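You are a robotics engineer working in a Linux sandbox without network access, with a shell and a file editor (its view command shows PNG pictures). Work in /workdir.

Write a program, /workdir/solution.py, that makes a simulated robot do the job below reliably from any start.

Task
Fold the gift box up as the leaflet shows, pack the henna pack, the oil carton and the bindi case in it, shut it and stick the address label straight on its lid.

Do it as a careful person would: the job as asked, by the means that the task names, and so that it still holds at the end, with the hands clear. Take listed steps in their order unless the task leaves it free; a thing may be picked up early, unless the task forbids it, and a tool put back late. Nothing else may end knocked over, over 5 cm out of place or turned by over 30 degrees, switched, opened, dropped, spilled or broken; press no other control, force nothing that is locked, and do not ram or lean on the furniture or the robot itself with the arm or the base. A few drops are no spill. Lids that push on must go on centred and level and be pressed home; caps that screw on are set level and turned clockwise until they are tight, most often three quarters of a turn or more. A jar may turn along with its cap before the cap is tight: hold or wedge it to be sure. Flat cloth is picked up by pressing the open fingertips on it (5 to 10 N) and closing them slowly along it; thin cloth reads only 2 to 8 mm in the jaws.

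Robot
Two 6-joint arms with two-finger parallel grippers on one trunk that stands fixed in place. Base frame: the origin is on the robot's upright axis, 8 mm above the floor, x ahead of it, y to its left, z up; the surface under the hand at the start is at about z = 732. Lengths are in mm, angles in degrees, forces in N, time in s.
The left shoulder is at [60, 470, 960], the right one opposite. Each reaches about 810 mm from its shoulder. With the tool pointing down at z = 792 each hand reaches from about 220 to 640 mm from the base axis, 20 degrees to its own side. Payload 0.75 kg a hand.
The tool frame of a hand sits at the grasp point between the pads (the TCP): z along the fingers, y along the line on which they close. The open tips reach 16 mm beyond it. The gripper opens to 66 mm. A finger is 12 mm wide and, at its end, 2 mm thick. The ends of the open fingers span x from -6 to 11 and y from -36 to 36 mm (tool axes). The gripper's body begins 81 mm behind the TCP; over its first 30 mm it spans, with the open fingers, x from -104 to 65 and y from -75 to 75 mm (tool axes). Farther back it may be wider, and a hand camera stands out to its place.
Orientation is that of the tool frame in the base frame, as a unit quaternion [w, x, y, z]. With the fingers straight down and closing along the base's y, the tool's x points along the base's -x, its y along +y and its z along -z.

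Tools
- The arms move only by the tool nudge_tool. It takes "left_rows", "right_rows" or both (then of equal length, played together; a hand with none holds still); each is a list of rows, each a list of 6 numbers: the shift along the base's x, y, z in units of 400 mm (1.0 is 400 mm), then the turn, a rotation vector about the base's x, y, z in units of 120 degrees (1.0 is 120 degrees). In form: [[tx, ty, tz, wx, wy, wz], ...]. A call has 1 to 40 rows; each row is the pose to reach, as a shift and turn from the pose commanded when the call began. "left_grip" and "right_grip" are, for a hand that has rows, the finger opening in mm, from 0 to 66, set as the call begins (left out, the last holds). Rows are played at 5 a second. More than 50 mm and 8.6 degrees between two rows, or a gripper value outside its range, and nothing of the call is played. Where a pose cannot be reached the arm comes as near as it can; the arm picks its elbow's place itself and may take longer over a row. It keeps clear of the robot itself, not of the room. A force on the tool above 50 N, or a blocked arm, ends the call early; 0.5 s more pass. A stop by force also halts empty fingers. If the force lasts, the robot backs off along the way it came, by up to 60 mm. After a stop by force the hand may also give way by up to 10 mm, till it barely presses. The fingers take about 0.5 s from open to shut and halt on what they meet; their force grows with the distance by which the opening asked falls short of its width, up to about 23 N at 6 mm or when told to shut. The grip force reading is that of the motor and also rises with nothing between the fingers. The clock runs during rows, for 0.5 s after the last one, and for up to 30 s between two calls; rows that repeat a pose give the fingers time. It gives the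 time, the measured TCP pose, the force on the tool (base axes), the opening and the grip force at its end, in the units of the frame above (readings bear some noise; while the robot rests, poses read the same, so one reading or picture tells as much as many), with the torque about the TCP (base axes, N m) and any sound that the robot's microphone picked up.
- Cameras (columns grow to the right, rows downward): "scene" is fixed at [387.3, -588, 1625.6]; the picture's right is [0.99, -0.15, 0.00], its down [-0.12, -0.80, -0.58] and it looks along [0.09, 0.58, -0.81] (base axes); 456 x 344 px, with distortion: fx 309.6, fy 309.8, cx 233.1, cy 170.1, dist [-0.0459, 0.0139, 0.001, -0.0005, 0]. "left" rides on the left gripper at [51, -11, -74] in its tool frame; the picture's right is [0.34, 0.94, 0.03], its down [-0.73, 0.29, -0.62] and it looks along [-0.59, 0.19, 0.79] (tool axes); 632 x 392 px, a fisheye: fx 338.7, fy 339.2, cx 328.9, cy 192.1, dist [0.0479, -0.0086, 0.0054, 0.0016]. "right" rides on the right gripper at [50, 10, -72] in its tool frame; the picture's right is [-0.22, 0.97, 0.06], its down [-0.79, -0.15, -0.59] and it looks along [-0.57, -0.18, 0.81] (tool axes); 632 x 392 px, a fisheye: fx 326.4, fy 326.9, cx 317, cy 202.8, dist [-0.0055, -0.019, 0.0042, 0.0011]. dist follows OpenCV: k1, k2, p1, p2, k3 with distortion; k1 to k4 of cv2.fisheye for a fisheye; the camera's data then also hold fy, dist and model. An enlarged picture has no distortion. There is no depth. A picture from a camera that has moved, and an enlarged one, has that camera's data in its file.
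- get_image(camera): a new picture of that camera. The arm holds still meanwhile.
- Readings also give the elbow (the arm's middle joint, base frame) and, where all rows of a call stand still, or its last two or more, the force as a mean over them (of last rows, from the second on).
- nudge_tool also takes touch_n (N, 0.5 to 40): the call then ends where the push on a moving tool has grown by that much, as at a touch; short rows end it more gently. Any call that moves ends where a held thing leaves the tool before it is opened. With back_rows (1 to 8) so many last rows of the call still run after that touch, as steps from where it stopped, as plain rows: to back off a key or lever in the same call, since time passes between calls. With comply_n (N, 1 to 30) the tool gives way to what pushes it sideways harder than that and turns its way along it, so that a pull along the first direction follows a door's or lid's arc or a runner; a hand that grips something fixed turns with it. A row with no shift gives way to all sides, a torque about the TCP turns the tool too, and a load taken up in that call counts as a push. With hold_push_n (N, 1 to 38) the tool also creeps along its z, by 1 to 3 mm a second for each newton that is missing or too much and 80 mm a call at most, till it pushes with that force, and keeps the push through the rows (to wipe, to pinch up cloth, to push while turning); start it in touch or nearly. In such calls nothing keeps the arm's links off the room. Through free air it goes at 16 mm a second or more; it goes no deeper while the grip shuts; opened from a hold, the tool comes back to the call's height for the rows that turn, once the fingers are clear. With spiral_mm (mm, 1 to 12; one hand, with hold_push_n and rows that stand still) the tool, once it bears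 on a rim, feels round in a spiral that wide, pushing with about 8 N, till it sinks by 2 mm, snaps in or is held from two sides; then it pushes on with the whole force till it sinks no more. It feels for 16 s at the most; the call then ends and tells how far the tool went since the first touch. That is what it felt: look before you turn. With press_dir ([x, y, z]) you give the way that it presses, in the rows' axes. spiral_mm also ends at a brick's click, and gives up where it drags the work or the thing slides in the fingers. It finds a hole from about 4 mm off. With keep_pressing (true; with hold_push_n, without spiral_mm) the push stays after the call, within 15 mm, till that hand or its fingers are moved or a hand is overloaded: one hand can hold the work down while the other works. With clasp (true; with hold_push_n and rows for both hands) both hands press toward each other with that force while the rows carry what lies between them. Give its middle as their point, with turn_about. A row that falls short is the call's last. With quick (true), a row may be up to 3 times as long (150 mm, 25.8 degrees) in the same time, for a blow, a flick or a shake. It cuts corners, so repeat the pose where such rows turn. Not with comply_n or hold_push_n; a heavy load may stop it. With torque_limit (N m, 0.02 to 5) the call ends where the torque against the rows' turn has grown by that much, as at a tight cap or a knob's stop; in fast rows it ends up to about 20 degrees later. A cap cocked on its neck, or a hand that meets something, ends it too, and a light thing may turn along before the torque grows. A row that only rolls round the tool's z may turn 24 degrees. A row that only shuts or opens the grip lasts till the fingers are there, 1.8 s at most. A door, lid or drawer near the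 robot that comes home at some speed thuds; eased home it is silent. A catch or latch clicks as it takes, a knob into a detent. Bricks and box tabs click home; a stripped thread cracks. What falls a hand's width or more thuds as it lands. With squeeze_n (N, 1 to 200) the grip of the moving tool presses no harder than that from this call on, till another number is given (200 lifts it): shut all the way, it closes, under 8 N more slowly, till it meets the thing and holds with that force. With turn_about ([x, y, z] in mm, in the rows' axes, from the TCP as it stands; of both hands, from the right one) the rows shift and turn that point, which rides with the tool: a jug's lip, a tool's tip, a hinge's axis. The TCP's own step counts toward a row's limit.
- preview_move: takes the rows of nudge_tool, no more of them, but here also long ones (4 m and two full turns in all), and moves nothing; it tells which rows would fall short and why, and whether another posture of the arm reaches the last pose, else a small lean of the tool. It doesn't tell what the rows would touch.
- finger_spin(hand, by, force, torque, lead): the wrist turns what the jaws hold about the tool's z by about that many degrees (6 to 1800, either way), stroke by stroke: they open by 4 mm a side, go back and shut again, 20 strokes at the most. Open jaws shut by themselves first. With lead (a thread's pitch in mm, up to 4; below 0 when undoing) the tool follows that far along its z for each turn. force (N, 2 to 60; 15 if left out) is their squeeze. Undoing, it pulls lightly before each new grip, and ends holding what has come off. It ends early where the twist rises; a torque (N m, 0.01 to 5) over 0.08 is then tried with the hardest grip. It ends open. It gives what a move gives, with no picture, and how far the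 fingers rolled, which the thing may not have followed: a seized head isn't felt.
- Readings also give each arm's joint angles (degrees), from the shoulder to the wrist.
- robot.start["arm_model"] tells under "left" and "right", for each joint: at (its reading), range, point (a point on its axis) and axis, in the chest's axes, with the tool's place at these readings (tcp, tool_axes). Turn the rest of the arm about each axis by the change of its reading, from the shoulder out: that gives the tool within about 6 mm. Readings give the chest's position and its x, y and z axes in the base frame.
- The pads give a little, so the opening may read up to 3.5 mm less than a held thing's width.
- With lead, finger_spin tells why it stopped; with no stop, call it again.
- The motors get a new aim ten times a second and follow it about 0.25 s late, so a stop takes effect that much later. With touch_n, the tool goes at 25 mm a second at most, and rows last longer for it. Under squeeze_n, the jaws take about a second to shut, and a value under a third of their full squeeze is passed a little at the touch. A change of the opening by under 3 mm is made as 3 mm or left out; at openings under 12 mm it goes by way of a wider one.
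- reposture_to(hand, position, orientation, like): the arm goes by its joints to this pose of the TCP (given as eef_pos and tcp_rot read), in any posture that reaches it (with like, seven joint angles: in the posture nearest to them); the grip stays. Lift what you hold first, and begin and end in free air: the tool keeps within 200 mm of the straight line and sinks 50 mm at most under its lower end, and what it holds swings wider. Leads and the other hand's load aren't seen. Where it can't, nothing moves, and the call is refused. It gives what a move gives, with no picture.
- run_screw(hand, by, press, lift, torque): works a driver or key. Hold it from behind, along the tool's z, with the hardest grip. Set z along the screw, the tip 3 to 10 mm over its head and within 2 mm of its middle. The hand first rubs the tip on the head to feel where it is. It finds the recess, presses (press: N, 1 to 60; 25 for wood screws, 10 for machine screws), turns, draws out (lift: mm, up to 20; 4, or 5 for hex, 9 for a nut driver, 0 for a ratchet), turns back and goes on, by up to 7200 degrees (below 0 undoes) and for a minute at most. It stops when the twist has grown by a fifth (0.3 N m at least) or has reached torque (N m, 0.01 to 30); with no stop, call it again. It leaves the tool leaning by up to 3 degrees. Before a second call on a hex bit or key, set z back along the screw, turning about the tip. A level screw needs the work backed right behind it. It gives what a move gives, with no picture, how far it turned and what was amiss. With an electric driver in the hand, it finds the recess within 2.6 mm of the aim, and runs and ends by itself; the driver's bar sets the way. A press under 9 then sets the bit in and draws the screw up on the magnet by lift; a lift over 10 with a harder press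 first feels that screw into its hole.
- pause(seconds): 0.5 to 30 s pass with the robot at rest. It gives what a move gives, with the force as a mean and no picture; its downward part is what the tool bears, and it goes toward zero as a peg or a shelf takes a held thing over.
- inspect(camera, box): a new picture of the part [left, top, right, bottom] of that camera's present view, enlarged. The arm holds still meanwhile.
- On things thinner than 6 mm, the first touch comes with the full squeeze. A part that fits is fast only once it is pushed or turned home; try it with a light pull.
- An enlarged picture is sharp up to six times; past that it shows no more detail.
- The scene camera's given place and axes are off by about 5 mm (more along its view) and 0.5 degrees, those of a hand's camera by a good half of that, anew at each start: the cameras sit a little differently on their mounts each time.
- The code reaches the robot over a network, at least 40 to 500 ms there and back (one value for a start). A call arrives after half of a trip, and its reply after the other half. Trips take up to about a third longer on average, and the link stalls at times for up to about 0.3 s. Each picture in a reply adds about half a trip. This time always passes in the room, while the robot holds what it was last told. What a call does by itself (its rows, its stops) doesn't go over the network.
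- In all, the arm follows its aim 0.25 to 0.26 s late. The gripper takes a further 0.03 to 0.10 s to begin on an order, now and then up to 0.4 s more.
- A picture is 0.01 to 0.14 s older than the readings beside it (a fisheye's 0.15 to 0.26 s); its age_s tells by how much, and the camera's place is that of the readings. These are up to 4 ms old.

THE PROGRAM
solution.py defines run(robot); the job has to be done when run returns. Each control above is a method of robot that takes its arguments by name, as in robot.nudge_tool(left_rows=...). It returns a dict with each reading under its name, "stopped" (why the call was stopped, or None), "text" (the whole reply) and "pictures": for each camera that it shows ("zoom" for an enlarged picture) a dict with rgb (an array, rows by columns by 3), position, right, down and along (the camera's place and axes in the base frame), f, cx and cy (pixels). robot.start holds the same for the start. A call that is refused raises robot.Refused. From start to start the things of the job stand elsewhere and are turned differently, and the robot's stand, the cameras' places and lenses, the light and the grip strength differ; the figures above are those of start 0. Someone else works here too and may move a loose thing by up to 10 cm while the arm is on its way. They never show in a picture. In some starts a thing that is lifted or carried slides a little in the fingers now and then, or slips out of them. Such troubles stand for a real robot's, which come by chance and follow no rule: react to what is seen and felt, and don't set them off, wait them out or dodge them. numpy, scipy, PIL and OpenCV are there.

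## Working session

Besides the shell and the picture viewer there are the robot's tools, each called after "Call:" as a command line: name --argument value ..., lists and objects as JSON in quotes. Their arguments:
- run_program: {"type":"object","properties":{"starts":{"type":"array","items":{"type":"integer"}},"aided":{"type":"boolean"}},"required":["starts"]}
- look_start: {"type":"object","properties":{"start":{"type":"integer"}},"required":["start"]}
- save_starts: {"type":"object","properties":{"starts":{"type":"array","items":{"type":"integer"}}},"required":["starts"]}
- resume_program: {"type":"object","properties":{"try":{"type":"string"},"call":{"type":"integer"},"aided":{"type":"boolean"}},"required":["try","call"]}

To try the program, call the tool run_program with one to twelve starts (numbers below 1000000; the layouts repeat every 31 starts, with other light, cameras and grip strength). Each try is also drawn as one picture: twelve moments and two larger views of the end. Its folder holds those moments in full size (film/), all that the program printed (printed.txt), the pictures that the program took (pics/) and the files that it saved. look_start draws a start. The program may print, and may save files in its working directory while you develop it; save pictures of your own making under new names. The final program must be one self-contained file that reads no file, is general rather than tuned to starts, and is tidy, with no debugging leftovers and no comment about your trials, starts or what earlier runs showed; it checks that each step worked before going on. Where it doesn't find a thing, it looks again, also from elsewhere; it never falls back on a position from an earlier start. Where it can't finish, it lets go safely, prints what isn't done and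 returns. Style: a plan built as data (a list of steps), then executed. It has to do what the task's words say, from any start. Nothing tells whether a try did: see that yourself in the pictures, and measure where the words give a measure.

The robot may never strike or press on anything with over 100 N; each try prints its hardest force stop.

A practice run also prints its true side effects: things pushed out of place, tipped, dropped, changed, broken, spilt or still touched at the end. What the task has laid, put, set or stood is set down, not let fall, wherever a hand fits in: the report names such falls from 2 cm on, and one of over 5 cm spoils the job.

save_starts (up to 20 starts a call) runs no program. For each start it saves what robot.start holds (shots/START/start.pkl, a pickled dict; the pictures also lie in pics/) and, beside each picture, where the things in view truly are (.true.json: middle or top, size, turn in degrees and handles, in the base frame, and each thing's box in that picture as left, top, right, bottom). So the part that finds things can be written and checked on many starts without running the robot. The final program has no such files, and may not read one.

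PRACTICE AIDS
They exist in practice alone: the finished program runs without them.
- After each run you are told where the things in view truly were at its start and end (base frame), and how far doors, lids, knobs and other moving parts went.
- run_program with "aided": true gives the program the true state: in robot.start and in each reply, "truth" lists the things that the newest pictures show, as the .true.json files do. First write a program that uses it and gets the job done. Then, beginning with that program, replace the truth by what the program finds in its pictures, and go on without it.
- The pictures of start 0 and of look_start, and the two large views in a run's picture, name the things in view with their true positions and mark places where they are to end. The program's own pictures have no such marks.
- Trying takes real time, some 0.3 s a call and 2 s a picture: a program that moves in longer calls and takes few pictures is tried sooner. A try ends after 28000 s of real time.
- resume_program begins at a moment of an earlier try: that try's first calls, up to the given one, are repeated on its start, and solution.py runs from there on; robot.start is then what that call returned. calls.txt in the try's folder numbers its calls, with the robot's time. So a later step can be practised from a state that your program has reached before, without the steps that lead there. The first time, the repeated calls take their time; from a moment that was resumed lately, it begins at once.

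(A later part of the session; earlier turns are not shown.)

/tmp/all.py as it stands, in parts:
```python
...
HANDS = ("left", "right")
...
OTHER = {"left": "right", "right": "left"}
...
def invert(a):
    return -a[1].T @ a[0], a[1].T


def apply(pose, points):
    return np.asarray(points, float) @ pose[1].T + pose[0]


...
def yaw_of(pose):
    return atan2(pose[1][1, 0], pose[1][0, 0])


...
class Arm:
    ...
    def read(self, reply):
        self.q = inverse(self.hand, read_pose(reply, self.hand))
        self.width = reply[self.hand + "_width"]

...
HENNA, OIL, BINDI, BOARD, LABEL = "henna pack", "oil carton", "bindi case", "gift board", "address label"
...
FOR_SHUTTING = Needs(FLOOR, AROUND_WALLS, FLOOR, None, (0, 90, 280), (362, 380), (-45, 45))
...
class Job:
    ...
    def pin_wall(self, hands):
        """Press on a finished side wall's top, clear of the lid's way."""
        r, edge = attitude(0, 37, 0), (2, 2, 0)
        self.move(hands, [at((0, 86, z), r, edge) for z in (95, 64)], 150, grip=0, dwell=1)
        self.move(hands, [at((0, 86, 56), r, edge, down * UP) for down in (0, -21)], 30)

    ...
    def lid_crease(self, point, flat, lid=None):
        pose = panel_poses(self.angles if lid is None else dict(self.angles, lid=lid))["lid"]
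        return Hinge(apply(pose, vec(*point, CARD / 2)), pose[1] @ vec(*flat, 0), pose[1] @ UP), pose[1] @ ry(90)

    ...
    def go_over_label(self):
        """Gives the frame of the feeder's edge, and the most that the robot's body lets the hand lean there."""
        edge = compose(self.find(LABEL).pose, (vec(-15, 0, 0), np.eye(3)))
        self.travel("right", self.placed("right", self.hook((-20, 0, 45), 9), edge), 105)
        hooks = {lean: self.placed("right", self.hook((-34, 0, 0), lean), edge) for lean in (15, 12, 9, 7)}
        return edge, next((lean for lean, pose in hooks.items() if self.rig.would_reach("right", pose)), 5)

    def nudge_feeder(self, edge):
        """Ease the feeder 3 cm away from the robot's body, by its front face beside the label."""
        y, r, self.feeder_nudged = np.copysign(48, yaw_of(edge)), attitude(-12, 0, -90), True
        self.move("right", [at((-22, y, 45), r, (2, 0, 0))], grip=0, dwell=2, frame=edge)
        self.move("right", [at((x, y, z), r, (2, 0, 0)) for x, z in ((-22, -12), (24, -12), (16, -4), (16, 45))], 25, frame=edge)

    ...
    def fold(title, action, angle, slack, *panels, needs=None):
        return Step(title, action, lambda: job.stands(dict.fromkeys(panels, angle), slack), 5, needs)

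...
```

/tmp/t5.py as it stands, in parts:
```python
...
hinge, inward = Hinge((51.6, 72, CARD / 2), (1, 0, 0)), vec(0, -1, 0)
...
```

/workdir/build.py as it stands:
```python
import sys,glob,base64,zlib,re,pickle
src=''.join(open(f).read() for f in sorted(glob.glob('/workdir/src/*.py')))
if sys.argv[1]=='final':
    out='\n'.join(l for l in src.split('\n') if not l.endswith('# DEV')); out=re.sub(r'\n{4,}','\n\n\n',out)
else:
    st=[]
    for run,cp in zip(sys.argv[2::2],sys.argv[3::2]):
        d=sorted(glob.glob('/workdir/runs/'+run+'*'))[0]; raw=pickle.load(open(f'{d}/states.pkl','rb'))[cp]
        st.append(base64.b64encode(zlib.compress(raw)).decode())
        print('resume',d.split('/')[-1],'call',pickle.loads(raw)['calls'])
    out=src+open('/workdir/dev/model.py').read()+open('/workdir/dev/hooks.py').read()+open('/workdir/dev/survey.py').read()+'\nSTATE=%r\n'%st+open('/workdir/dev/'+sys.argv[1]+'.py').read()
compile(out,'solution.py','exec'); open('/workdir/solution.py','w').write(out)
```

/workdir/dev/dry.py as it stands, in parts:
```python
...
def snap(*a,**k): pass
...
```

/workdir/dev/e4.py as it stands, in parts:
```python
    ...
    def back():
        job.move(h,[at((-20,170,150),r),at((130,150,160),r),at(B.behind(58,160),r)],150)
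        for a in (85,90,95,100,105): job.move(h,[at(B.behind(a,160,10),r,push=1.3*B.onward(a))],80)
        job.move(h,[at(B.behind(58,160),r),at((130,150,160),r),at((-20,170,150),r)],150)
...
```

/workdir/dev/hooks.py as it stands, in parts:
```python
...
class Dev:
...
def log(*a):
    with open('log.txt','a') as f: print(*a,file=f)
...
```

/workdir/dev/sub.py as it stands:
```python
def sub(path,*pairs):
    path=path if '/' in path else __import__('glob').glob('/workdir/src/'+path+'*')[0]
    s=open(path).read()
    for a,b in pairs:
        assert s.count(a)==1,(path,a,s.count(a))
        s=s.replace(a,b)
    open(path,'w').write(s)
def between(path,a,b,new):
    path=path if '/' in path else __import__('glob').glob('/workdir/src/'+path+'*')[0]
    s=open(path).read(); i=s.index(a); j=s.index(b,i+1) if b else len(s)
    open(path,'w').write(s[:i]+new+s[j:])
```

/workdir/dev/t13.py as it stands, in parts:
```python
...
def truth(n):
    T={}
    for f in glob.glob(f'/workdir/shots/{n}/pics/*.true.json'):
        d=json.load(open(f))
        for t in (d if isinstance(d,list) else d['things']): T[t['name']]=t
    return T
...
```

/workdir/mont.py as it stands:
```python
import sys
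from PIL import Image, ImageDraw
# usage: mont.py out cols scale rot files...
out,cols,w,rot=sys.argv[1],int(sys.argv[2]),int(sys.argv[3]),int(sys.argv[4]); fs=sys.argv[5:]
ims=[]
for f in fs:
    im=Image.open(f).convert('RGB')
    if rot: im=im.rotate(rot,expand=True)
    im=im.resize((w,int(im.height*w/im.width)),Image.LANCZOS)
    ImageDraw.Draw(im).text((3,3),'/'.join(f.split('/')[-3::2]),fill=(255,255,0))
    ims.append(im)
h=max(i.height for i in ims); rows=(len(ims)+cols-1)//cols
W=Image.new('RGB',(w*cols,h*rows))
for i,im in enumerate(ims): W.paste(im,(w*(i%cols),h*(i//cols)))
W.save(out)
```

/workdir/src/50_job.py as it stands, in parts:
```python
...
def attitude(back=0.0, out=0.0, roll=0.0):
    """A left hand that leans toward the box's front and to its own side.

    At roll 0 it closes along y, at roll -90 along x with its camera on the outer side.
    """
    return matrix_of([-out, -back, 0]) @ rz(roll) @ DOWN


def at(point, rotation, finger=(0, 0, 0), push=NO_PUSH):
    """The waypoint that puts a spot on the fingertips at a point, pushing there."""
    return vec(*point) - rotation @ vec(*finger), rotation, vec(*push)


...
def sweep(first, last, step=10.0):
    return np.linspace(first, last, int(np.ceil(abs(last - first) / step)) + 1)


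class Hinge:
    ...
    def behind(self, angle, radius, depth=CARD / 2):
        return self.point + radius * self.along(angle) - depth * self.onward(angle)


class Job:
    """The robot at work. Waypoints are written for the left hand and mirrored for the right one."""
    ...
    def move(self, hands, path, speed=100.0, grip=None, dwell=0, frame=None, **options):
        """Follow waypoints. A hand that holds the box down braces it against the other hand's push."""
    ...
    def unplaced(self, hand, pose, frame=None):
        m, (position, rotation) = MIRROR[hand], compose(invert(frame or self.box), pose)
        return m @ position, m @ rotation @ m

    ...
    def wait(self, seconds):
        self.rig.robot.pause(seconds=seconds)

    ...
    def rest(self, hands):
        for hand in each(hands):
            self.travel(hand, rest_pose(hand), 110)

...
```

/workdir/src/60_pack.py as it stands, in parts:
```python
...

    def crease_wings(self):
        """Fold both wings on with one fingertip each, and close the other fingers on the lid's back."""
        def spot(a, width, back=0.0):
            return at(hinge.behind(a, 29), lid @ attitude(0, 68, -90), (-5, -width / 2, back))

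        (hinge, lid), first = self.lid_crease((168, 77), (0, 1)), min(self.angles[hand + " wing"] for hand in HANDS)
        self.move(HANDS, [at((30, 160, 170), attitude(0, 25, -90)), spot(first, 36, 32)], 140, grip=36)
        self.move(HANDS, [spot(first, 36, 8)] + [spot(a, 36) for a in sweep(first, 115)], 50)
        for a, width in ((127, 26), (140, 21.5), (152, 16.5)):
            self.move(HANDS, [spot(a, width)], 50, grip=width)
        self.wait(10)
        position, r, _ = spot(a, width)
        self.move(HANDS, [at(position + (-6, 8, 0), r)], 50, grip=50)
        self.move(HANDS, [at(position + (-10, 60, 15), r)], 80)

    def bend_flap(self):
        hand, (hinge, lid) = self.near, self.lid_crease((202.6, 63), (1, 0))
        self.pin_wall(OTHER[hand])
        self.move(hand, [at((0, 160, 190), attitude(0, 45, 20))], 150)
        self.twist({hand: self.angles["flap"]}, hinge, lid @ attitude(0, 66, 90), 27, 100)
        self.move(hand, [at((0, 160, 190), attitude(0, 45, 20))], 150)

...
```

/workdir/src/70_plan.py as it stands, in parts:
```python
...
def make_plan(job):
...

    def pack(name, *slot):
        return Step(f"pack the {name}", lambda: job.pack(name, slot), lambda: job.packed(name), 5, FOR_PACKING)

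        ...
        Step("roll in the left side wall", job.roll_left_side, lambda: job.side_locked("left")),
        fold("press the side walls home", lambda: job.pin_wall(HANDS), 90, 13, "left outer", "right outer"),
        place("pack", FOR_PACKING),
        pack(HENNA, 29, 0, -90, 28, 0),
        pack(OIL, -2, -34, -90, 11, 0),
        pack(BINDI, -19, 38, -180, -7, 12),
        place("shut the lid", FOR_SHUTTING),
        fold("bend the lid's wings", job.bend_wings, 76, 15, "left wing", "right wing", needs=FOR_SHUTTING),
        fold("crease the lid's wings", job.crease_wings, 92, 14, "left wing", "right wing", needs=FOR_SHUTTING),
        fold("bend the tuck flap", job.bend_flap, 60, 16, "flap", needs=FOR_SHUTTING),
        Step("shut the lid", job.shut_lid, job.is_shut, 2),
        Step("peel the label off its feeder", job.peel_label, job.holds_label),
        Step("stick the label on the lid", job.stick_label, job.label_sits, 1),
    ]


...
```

```bash
cd /workdir && ./V 104_start27 23 23 175 | head -40; ./V 101_start20 23 23 175
```

```text
#### 23 crease the lid's wings
  place [375.     0.   737.99] 0 cost 0 now 71
  seen [350. -21.] -18.2 err [-1.3  1. ] 0.3 Lt 90/85 Li 90/94
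  place [375.     0.   737.99] 0 cost 0 now 72
#581 R [-15 -175 125] e[0.6 -0.3 0.9] F[0 3 -0] w66 | box[349,-25,740] y-19 t0 F=90 B=90 lid=4 Lfe=89 Lbe=89 Lo=90 Lt=85 Li=94 Lw=74 Rfe=89 Rbe=89 Ro=90 Rt=93 Ri=86 Rw=73 
#582 R [-3 -85 72] e[-0.7 -1.4 0.1] F[-2 -5 0] w26 | box[350,-25,740] 
#583 R [-3 -85 31] e[-0.1 1.5 1.5] F[-1 2 2] w26 |  
#584 R [-3 -85 31] e[-0 1.7 1.2] F[1 1 3] w9 | box[350,-24,740] Ri=88 
#585 R [41 -54 31] e[0.7 1.5 1.1] F[-2 -6 2] w8 | box[376,-3,740] y0 
#586 R [-2 -84 32] e[0.2 0.3 0.3] F[-3 -6 1] w8 |  
#587 R [-2 -84 32] e[0.5 0 0.4] F[-0 -1 -0] w38 | Rt=92 
#588 R [-2 -84 75] e[-0.1 -0.5 -2.6] F[-0 0 -2] w38 |  
  seen [380. -24.] 3.5 err [-1.5  0.9] 0.2 Lt 90/85 Li 90/94 Rw 73/61
#598 L [38 118 125] e[-1.4 0.1 -1.6] F[0 -1 1] w36 R [38 -118 125] e[1 0 0.5] F[0 1 2] w36 | box[380,-28,740] y3 lid=3 Rw=61 
#599 L [39 68 113] e[0.1 0.3 -1.9] F[-3 3 3] w36 R [39 -68 113] e[-0.1 0.6 0.6] F[-3 -3 2] w36 | box[341,-30,740] y0 Rw=73 
#600 L [37 63 113] e[0.1 -0.3 -1.4] F[-4 3 2] w26 R [37 -63 113] e[-0.4 0 -0.3] F[-4 -2 1] w26 |  
#601 L [39 58 113] e[0 0.1 -1.5] F[-3 4 1] w22 R [39 -58 113] e[-0.5 0.5 0.8] F[-4 -3 1] w22 |  
#602 L [41 54 113] e[0.9 0.1 -0.4] F[-3 4 2] w17 R [41 -54 113] e[0.4 0.2 1 ] F[-5 -2 2] w17 |  
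#604 L [35 62 113] e[-0.1 -0.5 -0.3] F[4 -4 -3] w50 R [35 -62 113] e[1.5 -0.3 -0.7] F[5 3 -2] w50 | box[329,-32,740] y2 lid=4 
#605 L [31 114 128] e[1.1 -0.2 1 ] F[4 -2 -4] w50 R [31 -114 128] e[0.7 0.3 -0.5] F[4 3 -3] w50 |  
  seen [330. -28.] 2.4 err [-0.4  0.9] 0.1 Lw 75/74 Lt 90/85 Li 90/94 Rw 72/73
CHECK FAILED crease the lid's wings
  place [375.     0.   737.99] 0 cost 0 now 82
  seen [330. -29.] 2.5 err [-0.7  0.7] 0.3 Lt 90/85 Li 90/94
  place [375.     0.   737.99] 0 cost 0 now 83
#625 R [-15 -175 125] e[-0.2 -0.3 0.4] F[2 2 -1] w66 |  
#626 R [-3 -85 72] e[-1.5 -0.6 1 ] F[-2 -4 -0] w26 |  
#627 R [-3 -85 31] e[-0.6 0.2 0.9] F[1 -0 2] w26 |  
#628 R [-3 -85 31] e[-0.2 0.4 0.6] F[0 0 4] w8 | box[330,-33,740] Rfe=90 Ri=89 
#629 R [40 -58 31] e[0.2 -0 0.2] F[-4 -4 1] w8 | box[375,-4,740] y0 
#630 R [-3 -85 31] e[-0 -0 0.3] F[-4 -4 0] w8 |  
#631 R [-3 -85 31] e[0.1 -0.5 0.3] F[-1 -2 0] w38 | box[375,-5,740] Rfe=89 Rt=90 
#632 R [-3 -85 75] e[-0.2 -0.9 -2.8] F[-2 -1 -3] w38 |  
  seen [379. -26.] 3.3 err [-1.7  1. ] 0.1 Lt 90/85 Li 90/94 Rw 72/60
#642 L [38 119 125] e[-1.4 0.4 -2.3] F[1 -0 1] w36 R [38 -119 125] e[0.6 0.4 1.1] F[0 1 2] w36 | box[379,-30,740] y3 lid=3 Rw=60 
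#643 L [39 68 113] e[0.8 0.7 -0.1] F[-3 3 2] w36 R [39 -68 113] e[-0.4 0.2 0.7] F[-5 -2 2] w36 | box[341,-31,740] y1 Rw=73 
#644 L [37 63 113] e[0.4 0.2 -0.4] F[-3 4 1] w26 R [37 -63 113] e[-0.5 0.3 -0.3] F[-3 -2 1] w26 |  
#645 L [39 58 113] e[-0.1 0.1 -0.7] F[-3 3 2] w22 R [39 -58 113] e[-0.5 0 0.6] F[-5 -3 1] w22 |  
#646 L [41 54 113] e[-0 0.6 -0.6] F[-3 3 1] w17 R [41 -54 113] e[0 1.1 0.9] F[-5 -1 1] w17 |  
#648 L [35 62 113] e[-1.5 -0.2 -1.7] F[4 -3 -3] w50 R [35 -62 113] e[1 1.2 0.3] F[5 3 -3] w50 | box[328,-34,740] y2 lid=4 
#### 23 crease the lid's wings
#576 L [44 118 125] e[-0.1 0.5 -1.5] F[-3 1 1] w36 R [44 -118 125] e[-0.1 0.2 0.8] F[-0 -1 1] w36 |  
#577 L [45 68 113] e[1.8 2.4 -1.2] F[-4 3 2] w36 R [45 -68 113] e[0.6 -2 0.6] F[-4 -4 2] w36 | box[390,-1,744] y-2 Lw=105 Rw=105 
#578 L [42 63 114] e[4.7 4.6 -1.4] F[-4 4 3] w26 R [42 -63 114] e[3.1 -4.4 0.3] F[-4 -5 2] w26 | box[386,-1,744] Lw=118 Rw=117 
#579 L [44 58 113] e[4.8 4.5 -1.5] F[-4 4 2] w22 R [44 -58 113] e[3.2 -4.4 -0.2] F[-5 -5 2] w22 | box[385,-1,744] lid=-1 Lw=132 Rw=132 
#580 L [47 54 113] e[4.5 3.2 -1.3] F[-2 3 1] w17 R [47 -54 113] e[3.3 -3.8 -0.6] F[-4 -5 2] w14 | box[384,2,744] Lw=151 Rw=148 
#582 L [41 62 113] e[-0.4 -0.7 -0.3] F[4 -3 -4] w50 R [41 -62 113] e[-0.5 1 -1.8] F[3 2 -3] w50 | box[389,4,744] y-3 Lw=87 Rw=91 
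#583 L [37 114 128] e[0.8 0.1 1.2] F[5 -2 -4] w50 R [37 -114 128] e[0.4 0.6 -1.2] F[4 1 -3] w50 | box[389,5,744] y-2 Lw=84 Rw=87 
  seen [391.   5.] -2.7 err [-0.6 -0.1] -0.5 Lw 90/84 Lo 94/90 Lt 90/95 Li 90/84 Rw 85/87 Rt 90/85 Ri 90/94
== checkpoint s24 call 591 t 1348 cpu 70 box[389, 5, 744] y-2 t0 F=90? B=89? Lfe=89 Lbe=89? Lo=90 Lt=95 Li=84 Lw=84 Rfe=89 Rbe=89? Ro=90 Rt=85 Ri=94 Rw=87
```

```bash
cd /workdir
python3 - <<'E'
exec(open('/workdir/dev/sub.py').read())
between('60','    def crease_wings','    def bend_flap','''    def crease_wing(self, hand):
        """Fold a wing on with one fingertip, and close the other finger on the lid's back."""
        def spot(a, width, back=0.0):
            return at(hinge.behind(a, 29), lid @ attitude(0, 68, -90), (-5, -width / 2, back))

        (hinge, lid), first = self.lid_crease((168, 77), (0, 1)), self.angles[hand + " wing"]
        self.pin_wall(OTHER[hand])
        self.move(hand, [at((30, 160, 170), attitude(0, 25, -90)), spot(first, 36, 32)], 140, grip=36)
        self.move(hand, [spot(first, 36, 8)] + [spot(a, 36) for a in sweep(first, 115)], 50)
        for a, width in ((127, 26), (140, 21.5), (152, 16.5)):
            self.move(hand, [spot(a, width)], 50, grip=width)
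        self.wait(10)
        position, r, _ = spot(a, width)
        self.move(hand, [at(position + (-6, 8, 0), r)], 50, grip=50)
        self.move(hand, [at(position + (-10, 60, 15), r)], 80)

''')
sub('70',('''        fold("crease the lid's wings", job.crease_wings, 92, 14, "left wing", "right wing", needs=FOR_SHUTTING),
''','''        wing("left"),
        wing("right"),
'''),('''    def pack(name''','''    def wing(side):
        return fold(f"crease the lid's {side} wing", lambda: job.crease_wing(side), 92, 14, f"{side} wing", needs=FOR_SHUTTING)

    def pack(name'''))
E
./D "[27,25]" | grep -v "peel\|hover\|raise_front"; for d in runs/09[0-7]*; do grep -q "checkpoint s24" $d/log.txt 2>/dev/null && echo -n "${d#runs/} "; done; echo; sed -i '1s/.*/FIRST,STOP=None,{}/' dev/full.py; python3 build.py full 101_start27 s23 101_start20 s23
```

```text
== 27 ['[ 375. -100.] -0', '[ 375. -100.] -0', '[375.   0.] 0', '[375.   0.] 0']
== 25 ['[393.  50.] 4', '[393.  50.] 4', '[375.   0.] 0', '[375.   0.] 0']
090_start40 090_start43 090_start46 090_start49 090_start50 090_start62 090_start63 090_start64 090_start75 094_start46 095_start39 095_start45 095_start66 095_start67 095_start68 095_start69 095_start70 095_start71 095_start72 095_start73 095_start74 095_start76 
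resume 101_start27 call 553
resume 101_start20 call 575
```

Call:
resume_program --try "101_start27" --call 553 --aided true

```text
start 27: the program ran to its end; ended at 1685 s after 151 calls; force stops 0; side effects: none; picture: runs/105_start27/film.png
truly, at the start (base frame, mm): gift box middle [228.0, -45.0, 740.0], turned -94.0 degrees; henna pack middle [382.0, 217.0, 755.0], turned 88.0 degrees; gift box inside top [232.0, -46.0, 741.0], turned -94.0 degrees; oil carton middle [445.0, 244.0, 757.0], turned 173.0 degrees; bindi case middle [539.0, 259.0, 754.0], turned 95.0 degrees; address label middle [233.0, -447.0, 814.0], turned -121.0 degrees; gift board middle [460.0, 229.0, 742.0], turned 105.0 degrees; gift box left inner wall middle [239.0, 128.0, 740.0], turned to -0.0 degrees (shut 90.0, open 0.0); gift box left back ear middle [311.0, 57.0, 740.0], turned to 0.0 degrees (shut 90.0, open 0.0); gift box left lid wing middle [389.0, 40.0, 740.0], turned to 0.0 degrees (shut 90.0, open 0.0); gift box left wall top middle [237.0, 99.0, 740.0], turned to -0.0 degrees (shut 90.0, open 0.0); gift box back wall middle [306.0, -50.0, 740.0], turned to -0.0 degrees (shut 90.0, open 0.0); gift box right back ear middle [298.0, -157.0, 740.0], turned to 0.0 degrees (shut 90.0, open 0.0); gift box left outer wall middle [235.0, 69.0, 740.0], turned to -0.0 degrees (shut 90.0, open 0.0); gift box right outer wall middle [221.0, -160.0, 740.0], turned to -0.0 degrees (shut 90.0, open 0.0); gift box right wall top middle [219.0, -190.0, 740.0], turned to -0.0 degrees (shut 90.0, open 0.0)
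truly, at the end (base frame, mm): gift box middle [389.0, -2.0, 740.0], turned -92.0 degrees; address label middle [391.0, -3.0, 793.0], turned -92.0 degrees; label feeder middle [283.0, -478.0, 776.0], turned -125.0 degrees; gift board middle [460.0, 229.0, 742.0], turned 105.0 degrees; gift box left wall top middle [392.0, 83.0, 793.0], turned to 85.0 degrees (shut 90.0, open 0.0); gift box right wall top middle [385.0, -87.0, 793.0], turned to 93.0 degrees (shut 90.0, open 0.0); gift box left outer wall middle [392.0, 86.0, 767.0], turned to 89.5 degrees (shut 90.0, open 0.0); gift box right outer wall middle [385.0, -91.0, 767.0], turned to 89.5 degrees (shut 90.0, open 0.0); gift box left inner wall middle [392.0, 79.0, 768.0], turned to 94.2 degrees (shut 90.0, open 0.0); gift box right front ear middle [356.0, -86.0, 765.0], turned to 89.4 degrees (shut 90.0, open 0.0); gift box left lid wing middle [393.0, 75.0, 771.0], turned to 88.8 degrees (shut 90.0, open 0.0); gift box right inner wall middle [385.0, -84.0, 767.0], turned to 86.2 degrees (shut 90.0, open 0.0); gift box right lid wing middle [386.0, -80.0, 771.0], turned to 88.8 degrees (shut 90.0, open 0.0); gift box lid middle [389.0, -2.0, 791.0], turned to 91.5 degrees (shut 90.0, open 0.0)
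truly, parts that move: gift box left inner wall turns from 90 (shut) to 0 (open) degrees: -0 at the start, -0 to 108.6 on the way, 94.2 at the end; gift box left back ear turns from 90 (shut) to 0 (open) degrees: 0 at the start, -3.4 to 154.8 on the way, 89.4 at the end; gift box left lid wing turns from 90 (shut) to 0 (open) degrees: 0 at the start, -13.6 to 150.1 on the way, 88.8 at the end; gift box left wall top turns from 90 (shut) to 0 (open) degrees: -0 at the start, -0.6 to 98.6 on the way, 85 at the end; gift box back wall turns from 90 (shut) to 0 (open) degrees: -0 at the start, -0 to 106.8 on the way, 91.1 at the end; gift box right back ear turns from 90 (shut) to 0 (open) degrees: 0 at the start, -1.1 to 151.7 on the way, 89.4 at the end; gift box left outer wall turns from 90 (shut) to 0 (open) degrees: -0 at the start, -0.3 to 90.5 on the way, 89.5 at the end; gift box right outer wall turns from 90 (shut) to 0 (open) degrees: -0 at the start, -0 to 91.7 on the way, 89.5 at the end
OK
```

```bash
cd /workdir && ./V 105_start27 23 28 165 | head -90
```

```text
#### 23 crease the lid's left wing
  place [375.     0.   737.99] 0 cost 0 now 1
#554 R [2 -84 65] e[1.2 1.9 -0.7] F[2 1 2] w0 | box[383,-1,740] y1 t0 F=90 B=90 lid=1 Lfe=89 Lbe=89 Lo=90 Lt=85 Li=94 Lw=74 Rfe=89 Rbe=89 Ro=90 Rt=93 Ri=86 Rw=73 
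#555 R [2 -84 57] e[-1.1 -0.1 -1.9] F[2 1 21] w0 |  
#556 L [42 118 125] e[-1.5 1.2 -1 ] F[-0 0 3] w36 R [2 -84 57] e[-1.3 -0.2 -1.9] F[1 1 20] w0 |  
#557 L [42 68 113] e[0.6 0.7 -1.7] F[-4 4 2] w36 R [2 -84 57] e[-1.3 -0.2 -1.9] F[1 0 21] w0 | lid=2 Lw=113 
#558 L [40 63 113] e[2.8 2.6 -1.3] F[-3 4 2] w26 R [2 -84 57] e[-1.3 -0.3 -2 ] F[1 -1 21] w0 | Lw=122 Rbe=90 
#559 L [42 58 113] e[2.6 2.7 -0.8] F[-4 4 2] w22 R [2 -84 57] e[-1.4 -0.4 -2 ] F[1 0 21] w0 | box[383,-2,741] t1 lid=1 Lw=135 
#560 L [44 54 113] e[3.5 3.4 -1 ] F[-4 5 3] w16 R [2 -84 57] e[-1.4 -0.4 -2 ] F[1 -0 22] w0 | lid=2 Lw=150 
#562 L [38 62 113] e[-0.3 0.3 -1.1] F[5 -2 -4] w50 R [2 -84 57] e[-1.5 -0.5 -2 ] F[1 -1 22] w0 | box[383,-2,740] t0 Lw=114 
#563 L [34 114 128] e[0.4 -0.3 0.1] F[3 -2 -2] w50 R [2 -84 57] e[-1.5 -0.5 -2 ] F[0 -1 22] w0 | Lw=89 
  seen [383.   3.] 1.1 err [-1.6  0.7] -0.2 Lw 89/88 Lt 90/85 Li 90/94
== checkpoint s24 call 572 t 1327 cpu 3 box[383, -1, 740] y1 t0 F=90? B=90? lid=2? Lfe=89 Lbe=89 Lo=90 Lt=85 Li=94 Lw=88 Rfe=89? Rbe=89? Ro=90 Rt=93 Ri=86 Rw=73
#### 24 crease the lid's right wing
  place [375.     0.   737.99] 0 cost 0 now 2
#573 L [2 84 65] e[-0.6 1.9 -1.6] F[0 -1 2] w0 | box[383,-1,740] Lw=88 Rbe=89 
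#574 L [2 84 57] e[-0.3 1.1 -0.8] F[-1 2 24] w0 | box[384,-2,740] 
#575 L [2 84 57] e[-0.3 1.1 -0.9] F[0 1 24] w0 R [40 -118 125] e[0.5 0.9 1.1] F[1 1 2] w36 |  
#576 L [2 84 57] e[-0.3 1.1 -0.9] F[-1 2 24] w0 R [41 -68 113] e[1.1 -1.1 0.8] F[-4 -5 2] w36 | Rw=110 
#577 L [2 84 57] e[-0.3 1.1 -0.9] F[0 1 26] w0 R [39 -63 113] e[2.8 -4.1 1 ] F[-4 -4 2] w26 | lid=1 Lfe=90 Lbe=90 Rw=118 
#578 L [2 84 57] e[-0.2 1 -0.9] F[-1 2 26] w0 R [41 -58 113] e[4.1 -2.9 1.2] F[-6 -5 2] w22 | box[384,-1,741] t1 lid=2 Rw=134 
#579 L [2 84 57] e[-0.3 1 -0.4] F[-0 2 2] w0 R [43 -54 113] e[4.7 -4.4 1.5] F[0 -0 -0] w16 | box[385,-1,741] Rw=145 ['stopped in row 1 (right hand): the held thing l
#580 L [2 84 57] e[0.3 0.9 -0.8] F[-1 1 24] w0 R [43 -54 113] e[4.5 -4.2 0.6] F[-4 -5 3] w16 | box[385,-1,740] y2 t0 Rw=146 
#582 L [2 84 57] e[-0 1 -0.9] F[-0 1 23] w0 R [37 -62 113] e[-0.2 0.2 -2.1] F[5 3 -3] w50 | lid=3 Rw=109 
#583 L [2 84 57] e[-0 1 -0.9] F[-0 1 24] w0 R [33 -114 128] e[1 0 -1.8] F[5 2 -4] w50 | lid=2 Rw=85 
  seen [385.   3.] 1.9 err [-1.7  0.8] -0.1 Lt 90/85 Li 90/94 Rw 84/85
== checkpoint s25 call 592 t 1381 cpu 6 box[386, -1, 740] y2 t0 F=90? B=90? lid=2? Lfe=89 Lbe=89 Lo=90 Lt=85 Li=94 Lw=88 Rfe=89? Rbe=89? Ro=90 Rt=93 Ri=86 Rw=85
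#### 25 bend the tuck flap
  place [375.     0.   737.99] 0 cost 0 now 3
#593 R [2 -84 65] e[1.4 -1 1.5] F[1 1 2] w0 | box[386,-1,740] Lfe=89 Lbe=89 
#594 R [2 -84 57] e[-0.3 -1.7 -1.9] F[1 -1 23] w0 | box[385,-1,740] 
#595 L [-0 160 190] e[-0.3 0.6 -1.3] F[4 -2 -1] w66 R [2 -84 57] e[-0.3 -1.6 -1.9] F[0 -1 22] w0 |  
#596 L [48 104 196] e[-0.5 -0 -2 ] F[-3 3 1] w40 R [2 -84 57] e[-0.3 -1.6 -1.9] F[2 0 22] w0 | Rbe=90 
#597 L [48 58 175] e[-1.2 -0 -1.4] F[-4 2 3] w40 R [2 -84 57] e[-0.3 -1.6 -1.9] F[2 -0 22] w0 |  
#598 L [48 58 175] e[-0 -0.3 -1.2] F[-2 2 2] w2 |  
#599 L [27 58 148] e[-0.6 -1.2 2.8] F[-4 4 6] w2 R [2 -84 57] e[-0.2 -1.6 -1.9] F[1 1 22] w0 | box[387,-1,740] y1 lid=7 flap=94 
#601 L [32 58 168] e[0.8 -0.7 -0.5] F[-0 -2 0] w2 R [2 -84 57] e[-0.3 -1.7 -1.9] F[-0 -0 21] w0 | lid=4 flap=42 
#602 L [29 58 163] e[-0.5 -0.4 0.2] F[1 0 4] w2 R [2 -84 57] e[-0.6 -1.7 -2 ] F[2 0 22] w0 | lid=5 flap=56 Rbe=89 
#603 L [29 58 163] e[-1.7 0.2 -2.6] F[-1 0 2] w20 | lid=4 flap=55 
#604 L [48 104 196] e[-0.1 0.2 -2.5] F[-4 1 2] w20 R [2 -84 57] e[-0.6 -1.7 -2 ] F[1 0 20] w0 |  
#605 L [-0 160 190] e[0.7 0.6 -0.8] F[4 -2 -0] w20 R [2 -84 57] e[-0.6 -1.7 -2 ] F[2 -1 22] w0 |  
  seen [385.   3.] 1.3 err [-1.7  0.7] -0.0 flap 56/55 Lt 90/85 Li 90/94
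== checkpoint s26 call 614 t 1456 cpu 9 box[386, -1, 740] y1 t0 F=90? B=90? lid=4? flap=55? Lfe=89 Lbe=89 Lo=90 Lt=85 Li=94 Lw=88 Rfe=89? Rbe=89? Ro=90 Rt=93 Ri=86 R
#### 26 shut the lid
#615 R [2 -84 65] e[2 -0.7 0.9] F[1 1 2] w0 | box[386,-1,740] 
#616 R [2 -84 57] e[-0.2 -1.8 -2.1] F[3 0 21] w0 | box[385,-1,740] 
#617 L [41 40 197] e[-1.6 -0.5 -1.9] F[-5 6 -2] w34 R [2 -84 57] e[-0.2 -1.7 -2.1] F[2 1 21] w0 |  
#618 L [34 33 146] e[-0.4 1.1 -0.7] F[-0 1 7] w34 R [2 -84 57] e[-0.1 -1.8 -2.1] F[2 0 20] w0 | lid=6 flap=106 
#619 L [32 33 146] e[-0.2 1.1 -1.3] F[5 -5 4] w29 R [2 -84 57] e[-0.1 -1.8 -2.1] F[2 2 20] w0 | lid=7 flap=108 
#620 L [-33 32 68] e[6.3 4.4 0.6] F[-2 -0 4] w29 R [2 -84 57] e[-1.8 -1.8 -2.1] F[3 -1 22] w0 | box[393,-1,740] y-5 lid=73 flap=102 Rw=88 
#621 L [-39 32 68] e[4 3.7 1 ] F[3 -4 -2] w30 R [2 -84 57] e[-2.1 -1.5 -2.2] F[-5 -1 17] w0 | box[389,-1,740] y-3 F=89 flap=101 
#622 L [-41 33 74] e[-1.4 -1.2 -1.3] F[-3 4 2] w37 R [2 -84 57] e[-2.1 -1.6 -2.2] F[-3 -2 16] w0 | lid=78 flap=99 
#623 L [-44 33 54] e[-1 -0.5 -2.4] F[0 -1 12] w37 R [2 -84 57] e[-2 -1.6 -2.2] F[-4 -1 16] w0 | lid=92 flap=88 Rw=89 
#625 L [-44 33 114] e[-1.5 -0.8 -0.7] F[1 -1 -3] w37 R [2 -84 57] e[-2 -1.6 -2.2] F[-4 -1 18] w0 | B=91 
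  seen [389.   3.] -2.2 err [-1.6  0.4] -0.3 lid 92/92 Lt 90/85 Li 90/94
== checkpoint s27 call 634 t 1518 cpu 11 box[390, -1, 740] y-2 t0 F=89? B=91? lid=92? flap=88? Lfe=89? Lbe=89 Lo=90 Lt=85 Li=94 Lw=89 Rfe=89? Rbe=89 Ro=90 Rt=93 Ri=8
#### 27 peel the label off its feeder
#635 L [-74 374 262] e[-1.6 0.1 0.1] F[3 -2 1] w66 | box[390,-1,740] y-2 Lw=89 
#636 R [-45 -385 262] e[0.7 0.6 1.5] F[3 1 1] w66 |  
  match address label [0.99] [78.26 55.37  0.2 ]
  found address label err [0.9 1.2 0.1] 0.2 [0.3 0.4 0.2]
#643 R [-134 -450 138] e[1.7 -0.6 1.2] F[4 -0 0] w66 |  
#648 R [-143 -391 121] e[-0.7 0.2 -0.8] F[-3 -2 0] w0 |  
#649 R [-109 -409 121] e[-0.3 1.1 0.4] F[0 -0 -4] w0 |  
  match address label [0.89] [78.14 55.75  0.2 ]
  found address label err [-0.1  1.4 -1. ] -0.3 [0.1 0.7 0.2]
#656 R [-120 -455 137] e[0.7 0.3 1.5] F[3 2 -1] w66 |  
#661 R [-130 -449 75] e[-1.2 -0.6 0 ] F[1 0 2] w66 |  
#662 R [-113 -460 87] e[-2.4 -1.4 -1.5] F[-4 0 -0] w66 |  
#663 R [-122 -454 86] e[0.5 -1 1.7] F[4 0 -2] w44 |  
#664 R [-131 -448 84] e[1 -0.6 1.7] F[3 -1 -0] w22 |  
#665 R [-140 -442 83] e[1.1 -0.4 1.3] F[3 1 -1] w0 |  
#666 R [-110 -462 175] e[-0.3 -0.7 -0 ] F[0 1 -4] w0 |  
#667 R [-0 -0 161] e[-2.7 -2.4 1.7] F[-2 -7 0] w0 |  
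#668 R [-0 -0 110] e[-1.9 3.1 2.7] F[-0 1 2] w0 |  
#669 L [45 105 140] e[-2 0.6 -1.5] F[-5 4 -1] w66 |  
#671 L [90 85 150] e[-0.1 0.9 0.3] F[-9 6 -0] w66 |  
#673 L [-15 175 125] e[-0.9 -0.4 0.8] F[4 -3 -3] w66 |  
  in hand [0.83 0.86] [-1.78  0.87  0.82] [-0.    3.36  0.07]
== checkpoint s28 call 673 t 1607 cpu 13 box[390, -1, 740] y-2 t0 F=89 B=91 lid=92 flap=88 Lfe=89? Lbe=89? Lo=90? Lt=85 Li=94 Lw=89 Rfe=89? Rbe=89? Ro=90? Rt=93 Ri=8
#### 28 stick the label on the lid
#674 R [-18 1 61] e[0.9 -0.2 2.2] F[0 1 2] w0 |  
#675 L [30 -6 71] e[-0.1 -1.4 -0.5] F[-4 3 3] w0 |  
#676 L [30 -6 61] e[-0.4 -2.6 3.2] F[1 -2 13] w0 | box[389,-2,740] lid=91 
#677 R [-14 1 64] e[-0.2 -0.9 -1.5] F[-1 -2 -3] w10 | box[388,-2,740] lid=92 
#678 R [-39 -19 104] e[0.6 0.1 -0.2] F[2 6 -3] w10 |  
#679 R [-15 -175 125] e[3.8 -1.7 0.7] F[3 4 -1] w10 |  
#680 L [35 -6 73] e[-1 1.4 -2.1] F[6 -4 -4] w0 | box[389,-2,740] 
#681 L [22 -6 73] e[-1.9 -1.1 -1.1] F[5 -4 -3] w0 |  
#682 L [9 -6 73] e[-0.8 0.1 -1.4] F[4 -3 -4] w0 |  
```

```bash
cd /workdir
cat > dev/probel.py <<'E'
def experiment(job):
    Dev.quiet=False
    job.rest(HANDS); edge,lean=job.go_over_label(); log(lean)
    y, r = np.copysign(48, yaw_of(edge)), attitude(-12, 0, -90)
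    job.move("right", [at((-22, y, 45), r, (2, 0, 0))], grip=0, dwell=2, frame=edge)
    for x,z in ((-22,-12),(-12,-12),(-4,-12),(4,-12),(14,-12),(24,-12),(34,-12)):
        job.move("right", [at((x, y, z), r, (2, 0, 0))], 25, frame=edge)
        log(x,job.unplaced('right',job.arms['right'].tip,edge)[0],Dev.truth.get('label feeder',{}).get('centre'),Dev.truth[LABEL]['centre'])
        if x in(-22,14): snap('n',apply(invert(job.box),edge[0]),110,('scene','right'))
E
python3 build.py probel 105_start27 s27
```

```text
resume 105_start27 call 634
```

Call:
resume_program --try "105_start27" --call 634 --aided true

```text
start 27: the program ran to its end; ended at 1560 s after 25 calls; force stops 0; side effects: bk label feed is still touched; picture: runs/106_start27/film.png
truly, at the start (base frame, mm): gift box middle [228.0, -45.0, 740.0], turned -94.0 degrees; henna pack middle [382.0, 217.0, 755.0], turned 88.0 degrees; gift box inside top [232.0, -46.0, 741.0], turned -94.0 degrees; oil carton middle [445.0, 244.0, 757.0], turned 173.0 degrees; bindi case middle [539.0, 259.0, 754.0], turned 95.0 degrees; address label middle [233.0, -447.0, 814.0], turned -121.0 degrees; gift board middle [460.0, 229.0, 742.0], turned 105.0 degrees; gift box left inner wall middle [239.0, 128.0, 740.0], turned to -0.0 degrees (shut 90.0, open 0.0); gift box left back ear middle [311.0, 57.0, 740.0], turned to 0.0 degrees (shut 90.0, open 0.0); gift box left lid wing middle [389.0, 40.0, 740.0], turned to 0.0 degrees (shut 90.0, open 0.0); gift box left wall top middle [237.0, 99.0, 740.0], turned to -0.0 degrees (shut 90.0, open 0.0); gift box back wall middle [306.0, -50.0, 740.0], turned to -0.0 degrees (shut 90.0, open 0.0); gift box right back ear middle [298.0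, -157.0, 740.0], turned to 0.0 degrees (shut 90.0, open 0.0); gift box left outer wall middle [235.0, 69.0, 740.0], turned to -0.0 degrees (shut 90.0, open 0.0); gift box right outer wall middle [221.0, -160.0, 740.0], turned to -0.0 degrees (shut 90.0, open 0.0); gift box right wall top middle [219.0, -190.0, 740.0], turned to -0.0 degrees (shut 90.0, open 0.0)
truly, at the end (base frame, mm): gift box middle [390.0, -1.0, 740.0], turned -92.0 degrees; henna pack middle [421.0, -4.0, 750.0], turned 89.0 degrees; gift box inside top [394.0, -1.0, 741.0], turned -92.0 degrees; oil carton middle [383.0, -36.0, 752.0], turned 87.0 degrees; bindi case middle [382.0, 39.0, 749.0], turned -1.0 degrees; address label middle [249.0, -455.0, 814.0], turned -125.0 degrees; label feeder middle [285.0, -480.0, 776.0], turned -125.0 degrees; gift box right front ear middle [357.0, -84.0, 765.0], turned to 89.4 degrees (shut 90.0, open 0.0); gift board middle [460.0, 229.0, 742.0], turned 105.0 degrees; gift box right wall top middle [386.0, -86.0, 793.0], turned to 93.0 degrees (shut 90.0, open 0.0); gift box right inner wall middle [386.0, -82.0, 767.0], turned to 86.2 degrees (shut 90.0, open 0.0); gift box right lid wing middle [387.0, -78.0, 772.0], turned to 88.8 degrees (shut 90.0, open 0.0); gift box left wall top middle [393.0, 85.0, 793.0], turned to 85.0 degrees (shut 90.0, open 0.0); gift box left outer wall middle [393.0, 88.0, 767.0], turned to 89.5 degrees (shut 90.0, open 0.0); gift box left lid wing middle [394.0, 77.0, 772.0], turned to 88.8 degrees (shut 90.0, open 0.0); gift box front wall middle [338.0, 2.0, 766.0], turned to 89.3 degrees (shut 90.0, open 0.0)
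truly, parts that move: gift box left inner wall turns from 90 (shut) to 0 (open) degrees: -0 at the start, -0 to 94.2 on the way, 94.2 at the end; gift box left back ear turns from 90 (shut) to 0 (open) degrees: 0 at the start, 0 to 0 on the way, 0 at the end; gift box left lid wing turns from 90 (shut) to 0 (open) degrees: 0 at the start, 0 to 150.1 on the way, 88.8 at the end; gift box left wall top turns from 90 (shut) to 0 (open) degrees: -0 at the start, -0 to 85 on the way, 85 at the end; gift box back wall turns from 90 (shut) to 0 (open) degrees: -0 at the start, -0 to 91.1 on the way, 91.1 at the end; gift box right back ear turns from 90 (shut) to 0 (open) degrees: 0 at the start, 0 to 0 on the way, 0 at the end; gift box left outer wall turns from 90 (shut) to 0 (open) degrees: -0 at the start, -0 to 90.5 on the way, 89.5 at the end; gift box right outer wall turns from 90 (shut) to 0 (open) degrees: -0 at the start, -0 to 90.3 on the way, 89.5 at the end
```

```bash
cd /workdir && D=$(ls -d runs/1*_start27 | tail -1); echo $D; cut -c1-130 $D/log.txt; python3 mont.py /tmp/m.png 2 640 0 $D/s0*.png
```

```text
runs/106_start27
#635 L [-74 374 262] e[-1.1 0.1 -0.6] F[4 -1 1] w66 | box[390,-1,740] y-2 t0 F=89 B=91 lid=92 flap=88 Lfe=89 Lbe=89 Lo=90 Lt=85 Li
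#636 R [-45 -385 262] e[0.4 0.9 1.7] F[4 2 2] w66 |  
#637 R [-131 -448 209] e[1.2 -1.7 1.1] F[3 1 0] w66 |  
#638 R [-131 -448 193] e[0.4 -1.6 0.2] F[0 0 2] w66 |  
#640 R [-81 -498 172] e[-0.3 -0.5 0.2] F[-5 2 -1] w66 |  
#641 R [-81 -498 170] e[1 -0.5 0.8] F[1 0 2] w66 |  
  match address label [0.99] [78.54 55.67  0.2 ]
#643 R [-134 -450 138] e[2 -0.7 0.7] F[3 0 1] w66 |  
5
#648 R [-143 -391 120] e[-0.8 -0.7 -1.1] F[-4 -0 -1] w0 |  
#649 R [-143 -391 63] e[-1.3 -0.5 0.1] F[1 1 2] w0 |  
-22 [-22.87 -48.94 -11.91] [271.0, -470.0, 776.0] [233.0, -447.0, 814.0]
  snap 2 n box[390, -1, 740] y-2 t0 F=89 B=91? lid=92? flap=88? Lfe=89? Lbe=89? Lo=90 Lt=85 Li=94? Lw=89 Rfe=89 Rbe=89? Ro=90? Rt=
#652 R [-134 -396 63] e[-0.6 -1.3 -0.3] F[-3 -0 1] w0 |  
-12 [-11.88 -48.57 -12.34] [271.0, -470.0, 776.0] [233.0, -447.0, 814.0]
#653 R [-127 -400 63] e[-4.6 0.6 0 ] F[-9 3 8] w0 |  
-4 [ -8.34 -48.41 -11.99] [271.0, -470.0, 776.0] [233.0, -447.0, 814.0]
#654 R [-120 -403 63] e[-11.8 4.4 -0 ] F[-14 6 11] w0 |  
4 [ -8.51 -48.32 -12.03] [271.0, -470.0, 776.0] [233.0, -447.0, 814.0]
#655 R [-111 -408 63] e[-20.6 9 0 ] F[-24 10 22] w0 |  
14 [ -8.46 -48.24 -11.98] [271.0, -470.0, 776.0] [233.0, -447.0, 814.0]
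  snap 4 n box[390, -1, 740] y-2 t0 F=89 B=91? lid=92? flap=88? Lfe=89? Lbe=89? Lo=90 Lt=85 Li=94? Lw=89 Rfe=89 Rbe=89? Ro=90? Rt=
#658 R [-103 -413 63] e[-14.1 8.4 0.4] F[-12 8 7] w0 |  
24 [  7.65 -50.75 -11.6 ] [282.0, -478.0, 776.0] [246.0, -453.0, 814.0]
#659 R [-94 -417 63] e[-20 11.5 0.1] F[-21 12 16] w0 |  
34 [ 10.93 -50.67 -11.94] [285.0, -480.0, 776.0] [249.0, -455.0, 814.0]
END box[390, -1, 740] y-2 t0 F=89 B=91? lid=92? flap=88? Lfe=89? Lbe=89? Lo=90 Lt=85 Li=94? Lw=89 Rfe=89 Rbe=89? Ro=90? Rt=93 Ri=8
```

View /tmp/m.png

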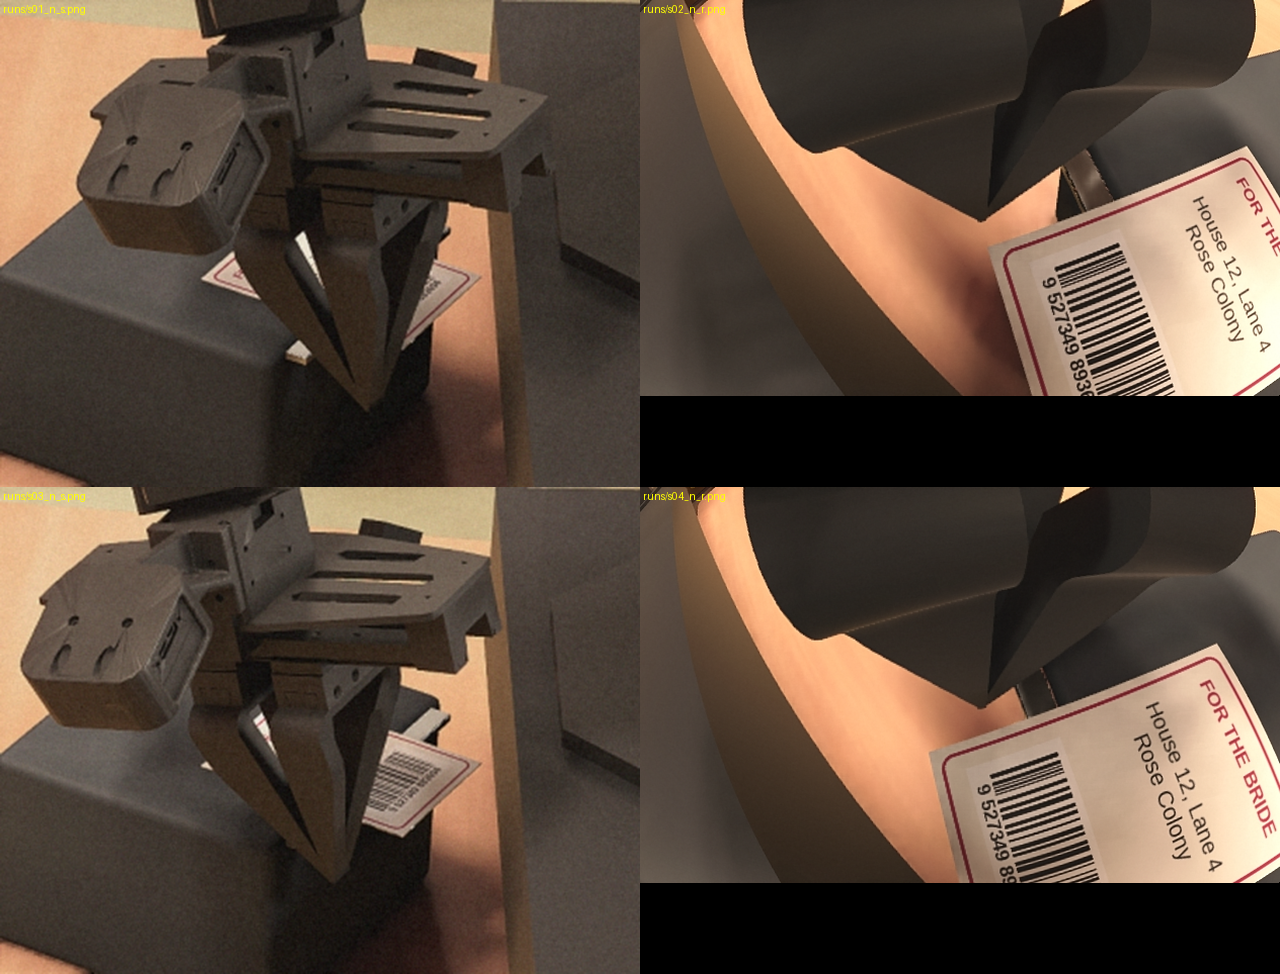

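```bash
cd /workdir && python3 - <<'E'
exec(open('/workdir/dev/sub.py').read())
between('65','    def nudge_feeder','    def peel_label','''    def nudge_feeder(self, edge):
        """Ease the feeder 3 cm away from the robot's body, by its front edge beside the label."""
        def spot(x, z, force=0.0):
            return at((x, np.copysign(48, yaw_of(edge)), z), attitude(-10, 0, -90), (2, 0, 0), (force, 0, force / 6))

        self.feeder_nudged = True
        self.move("right", [spot(-22, 45)], grip=0, dwell=2, frame=edge)
        self.move("right", [spot(-22, -15), spot(-10, -15), spot(-8, -15, 11), spot(22, -15, 11)], 25, frame=edge)
        self.move("right", [spot(18, -13), spot(12, -4), spot(12, 45)], 40, frame=edge)

''')
E
python3 build.py full 105_start27 s27
```

```text
resume 105_start27 call 634
```

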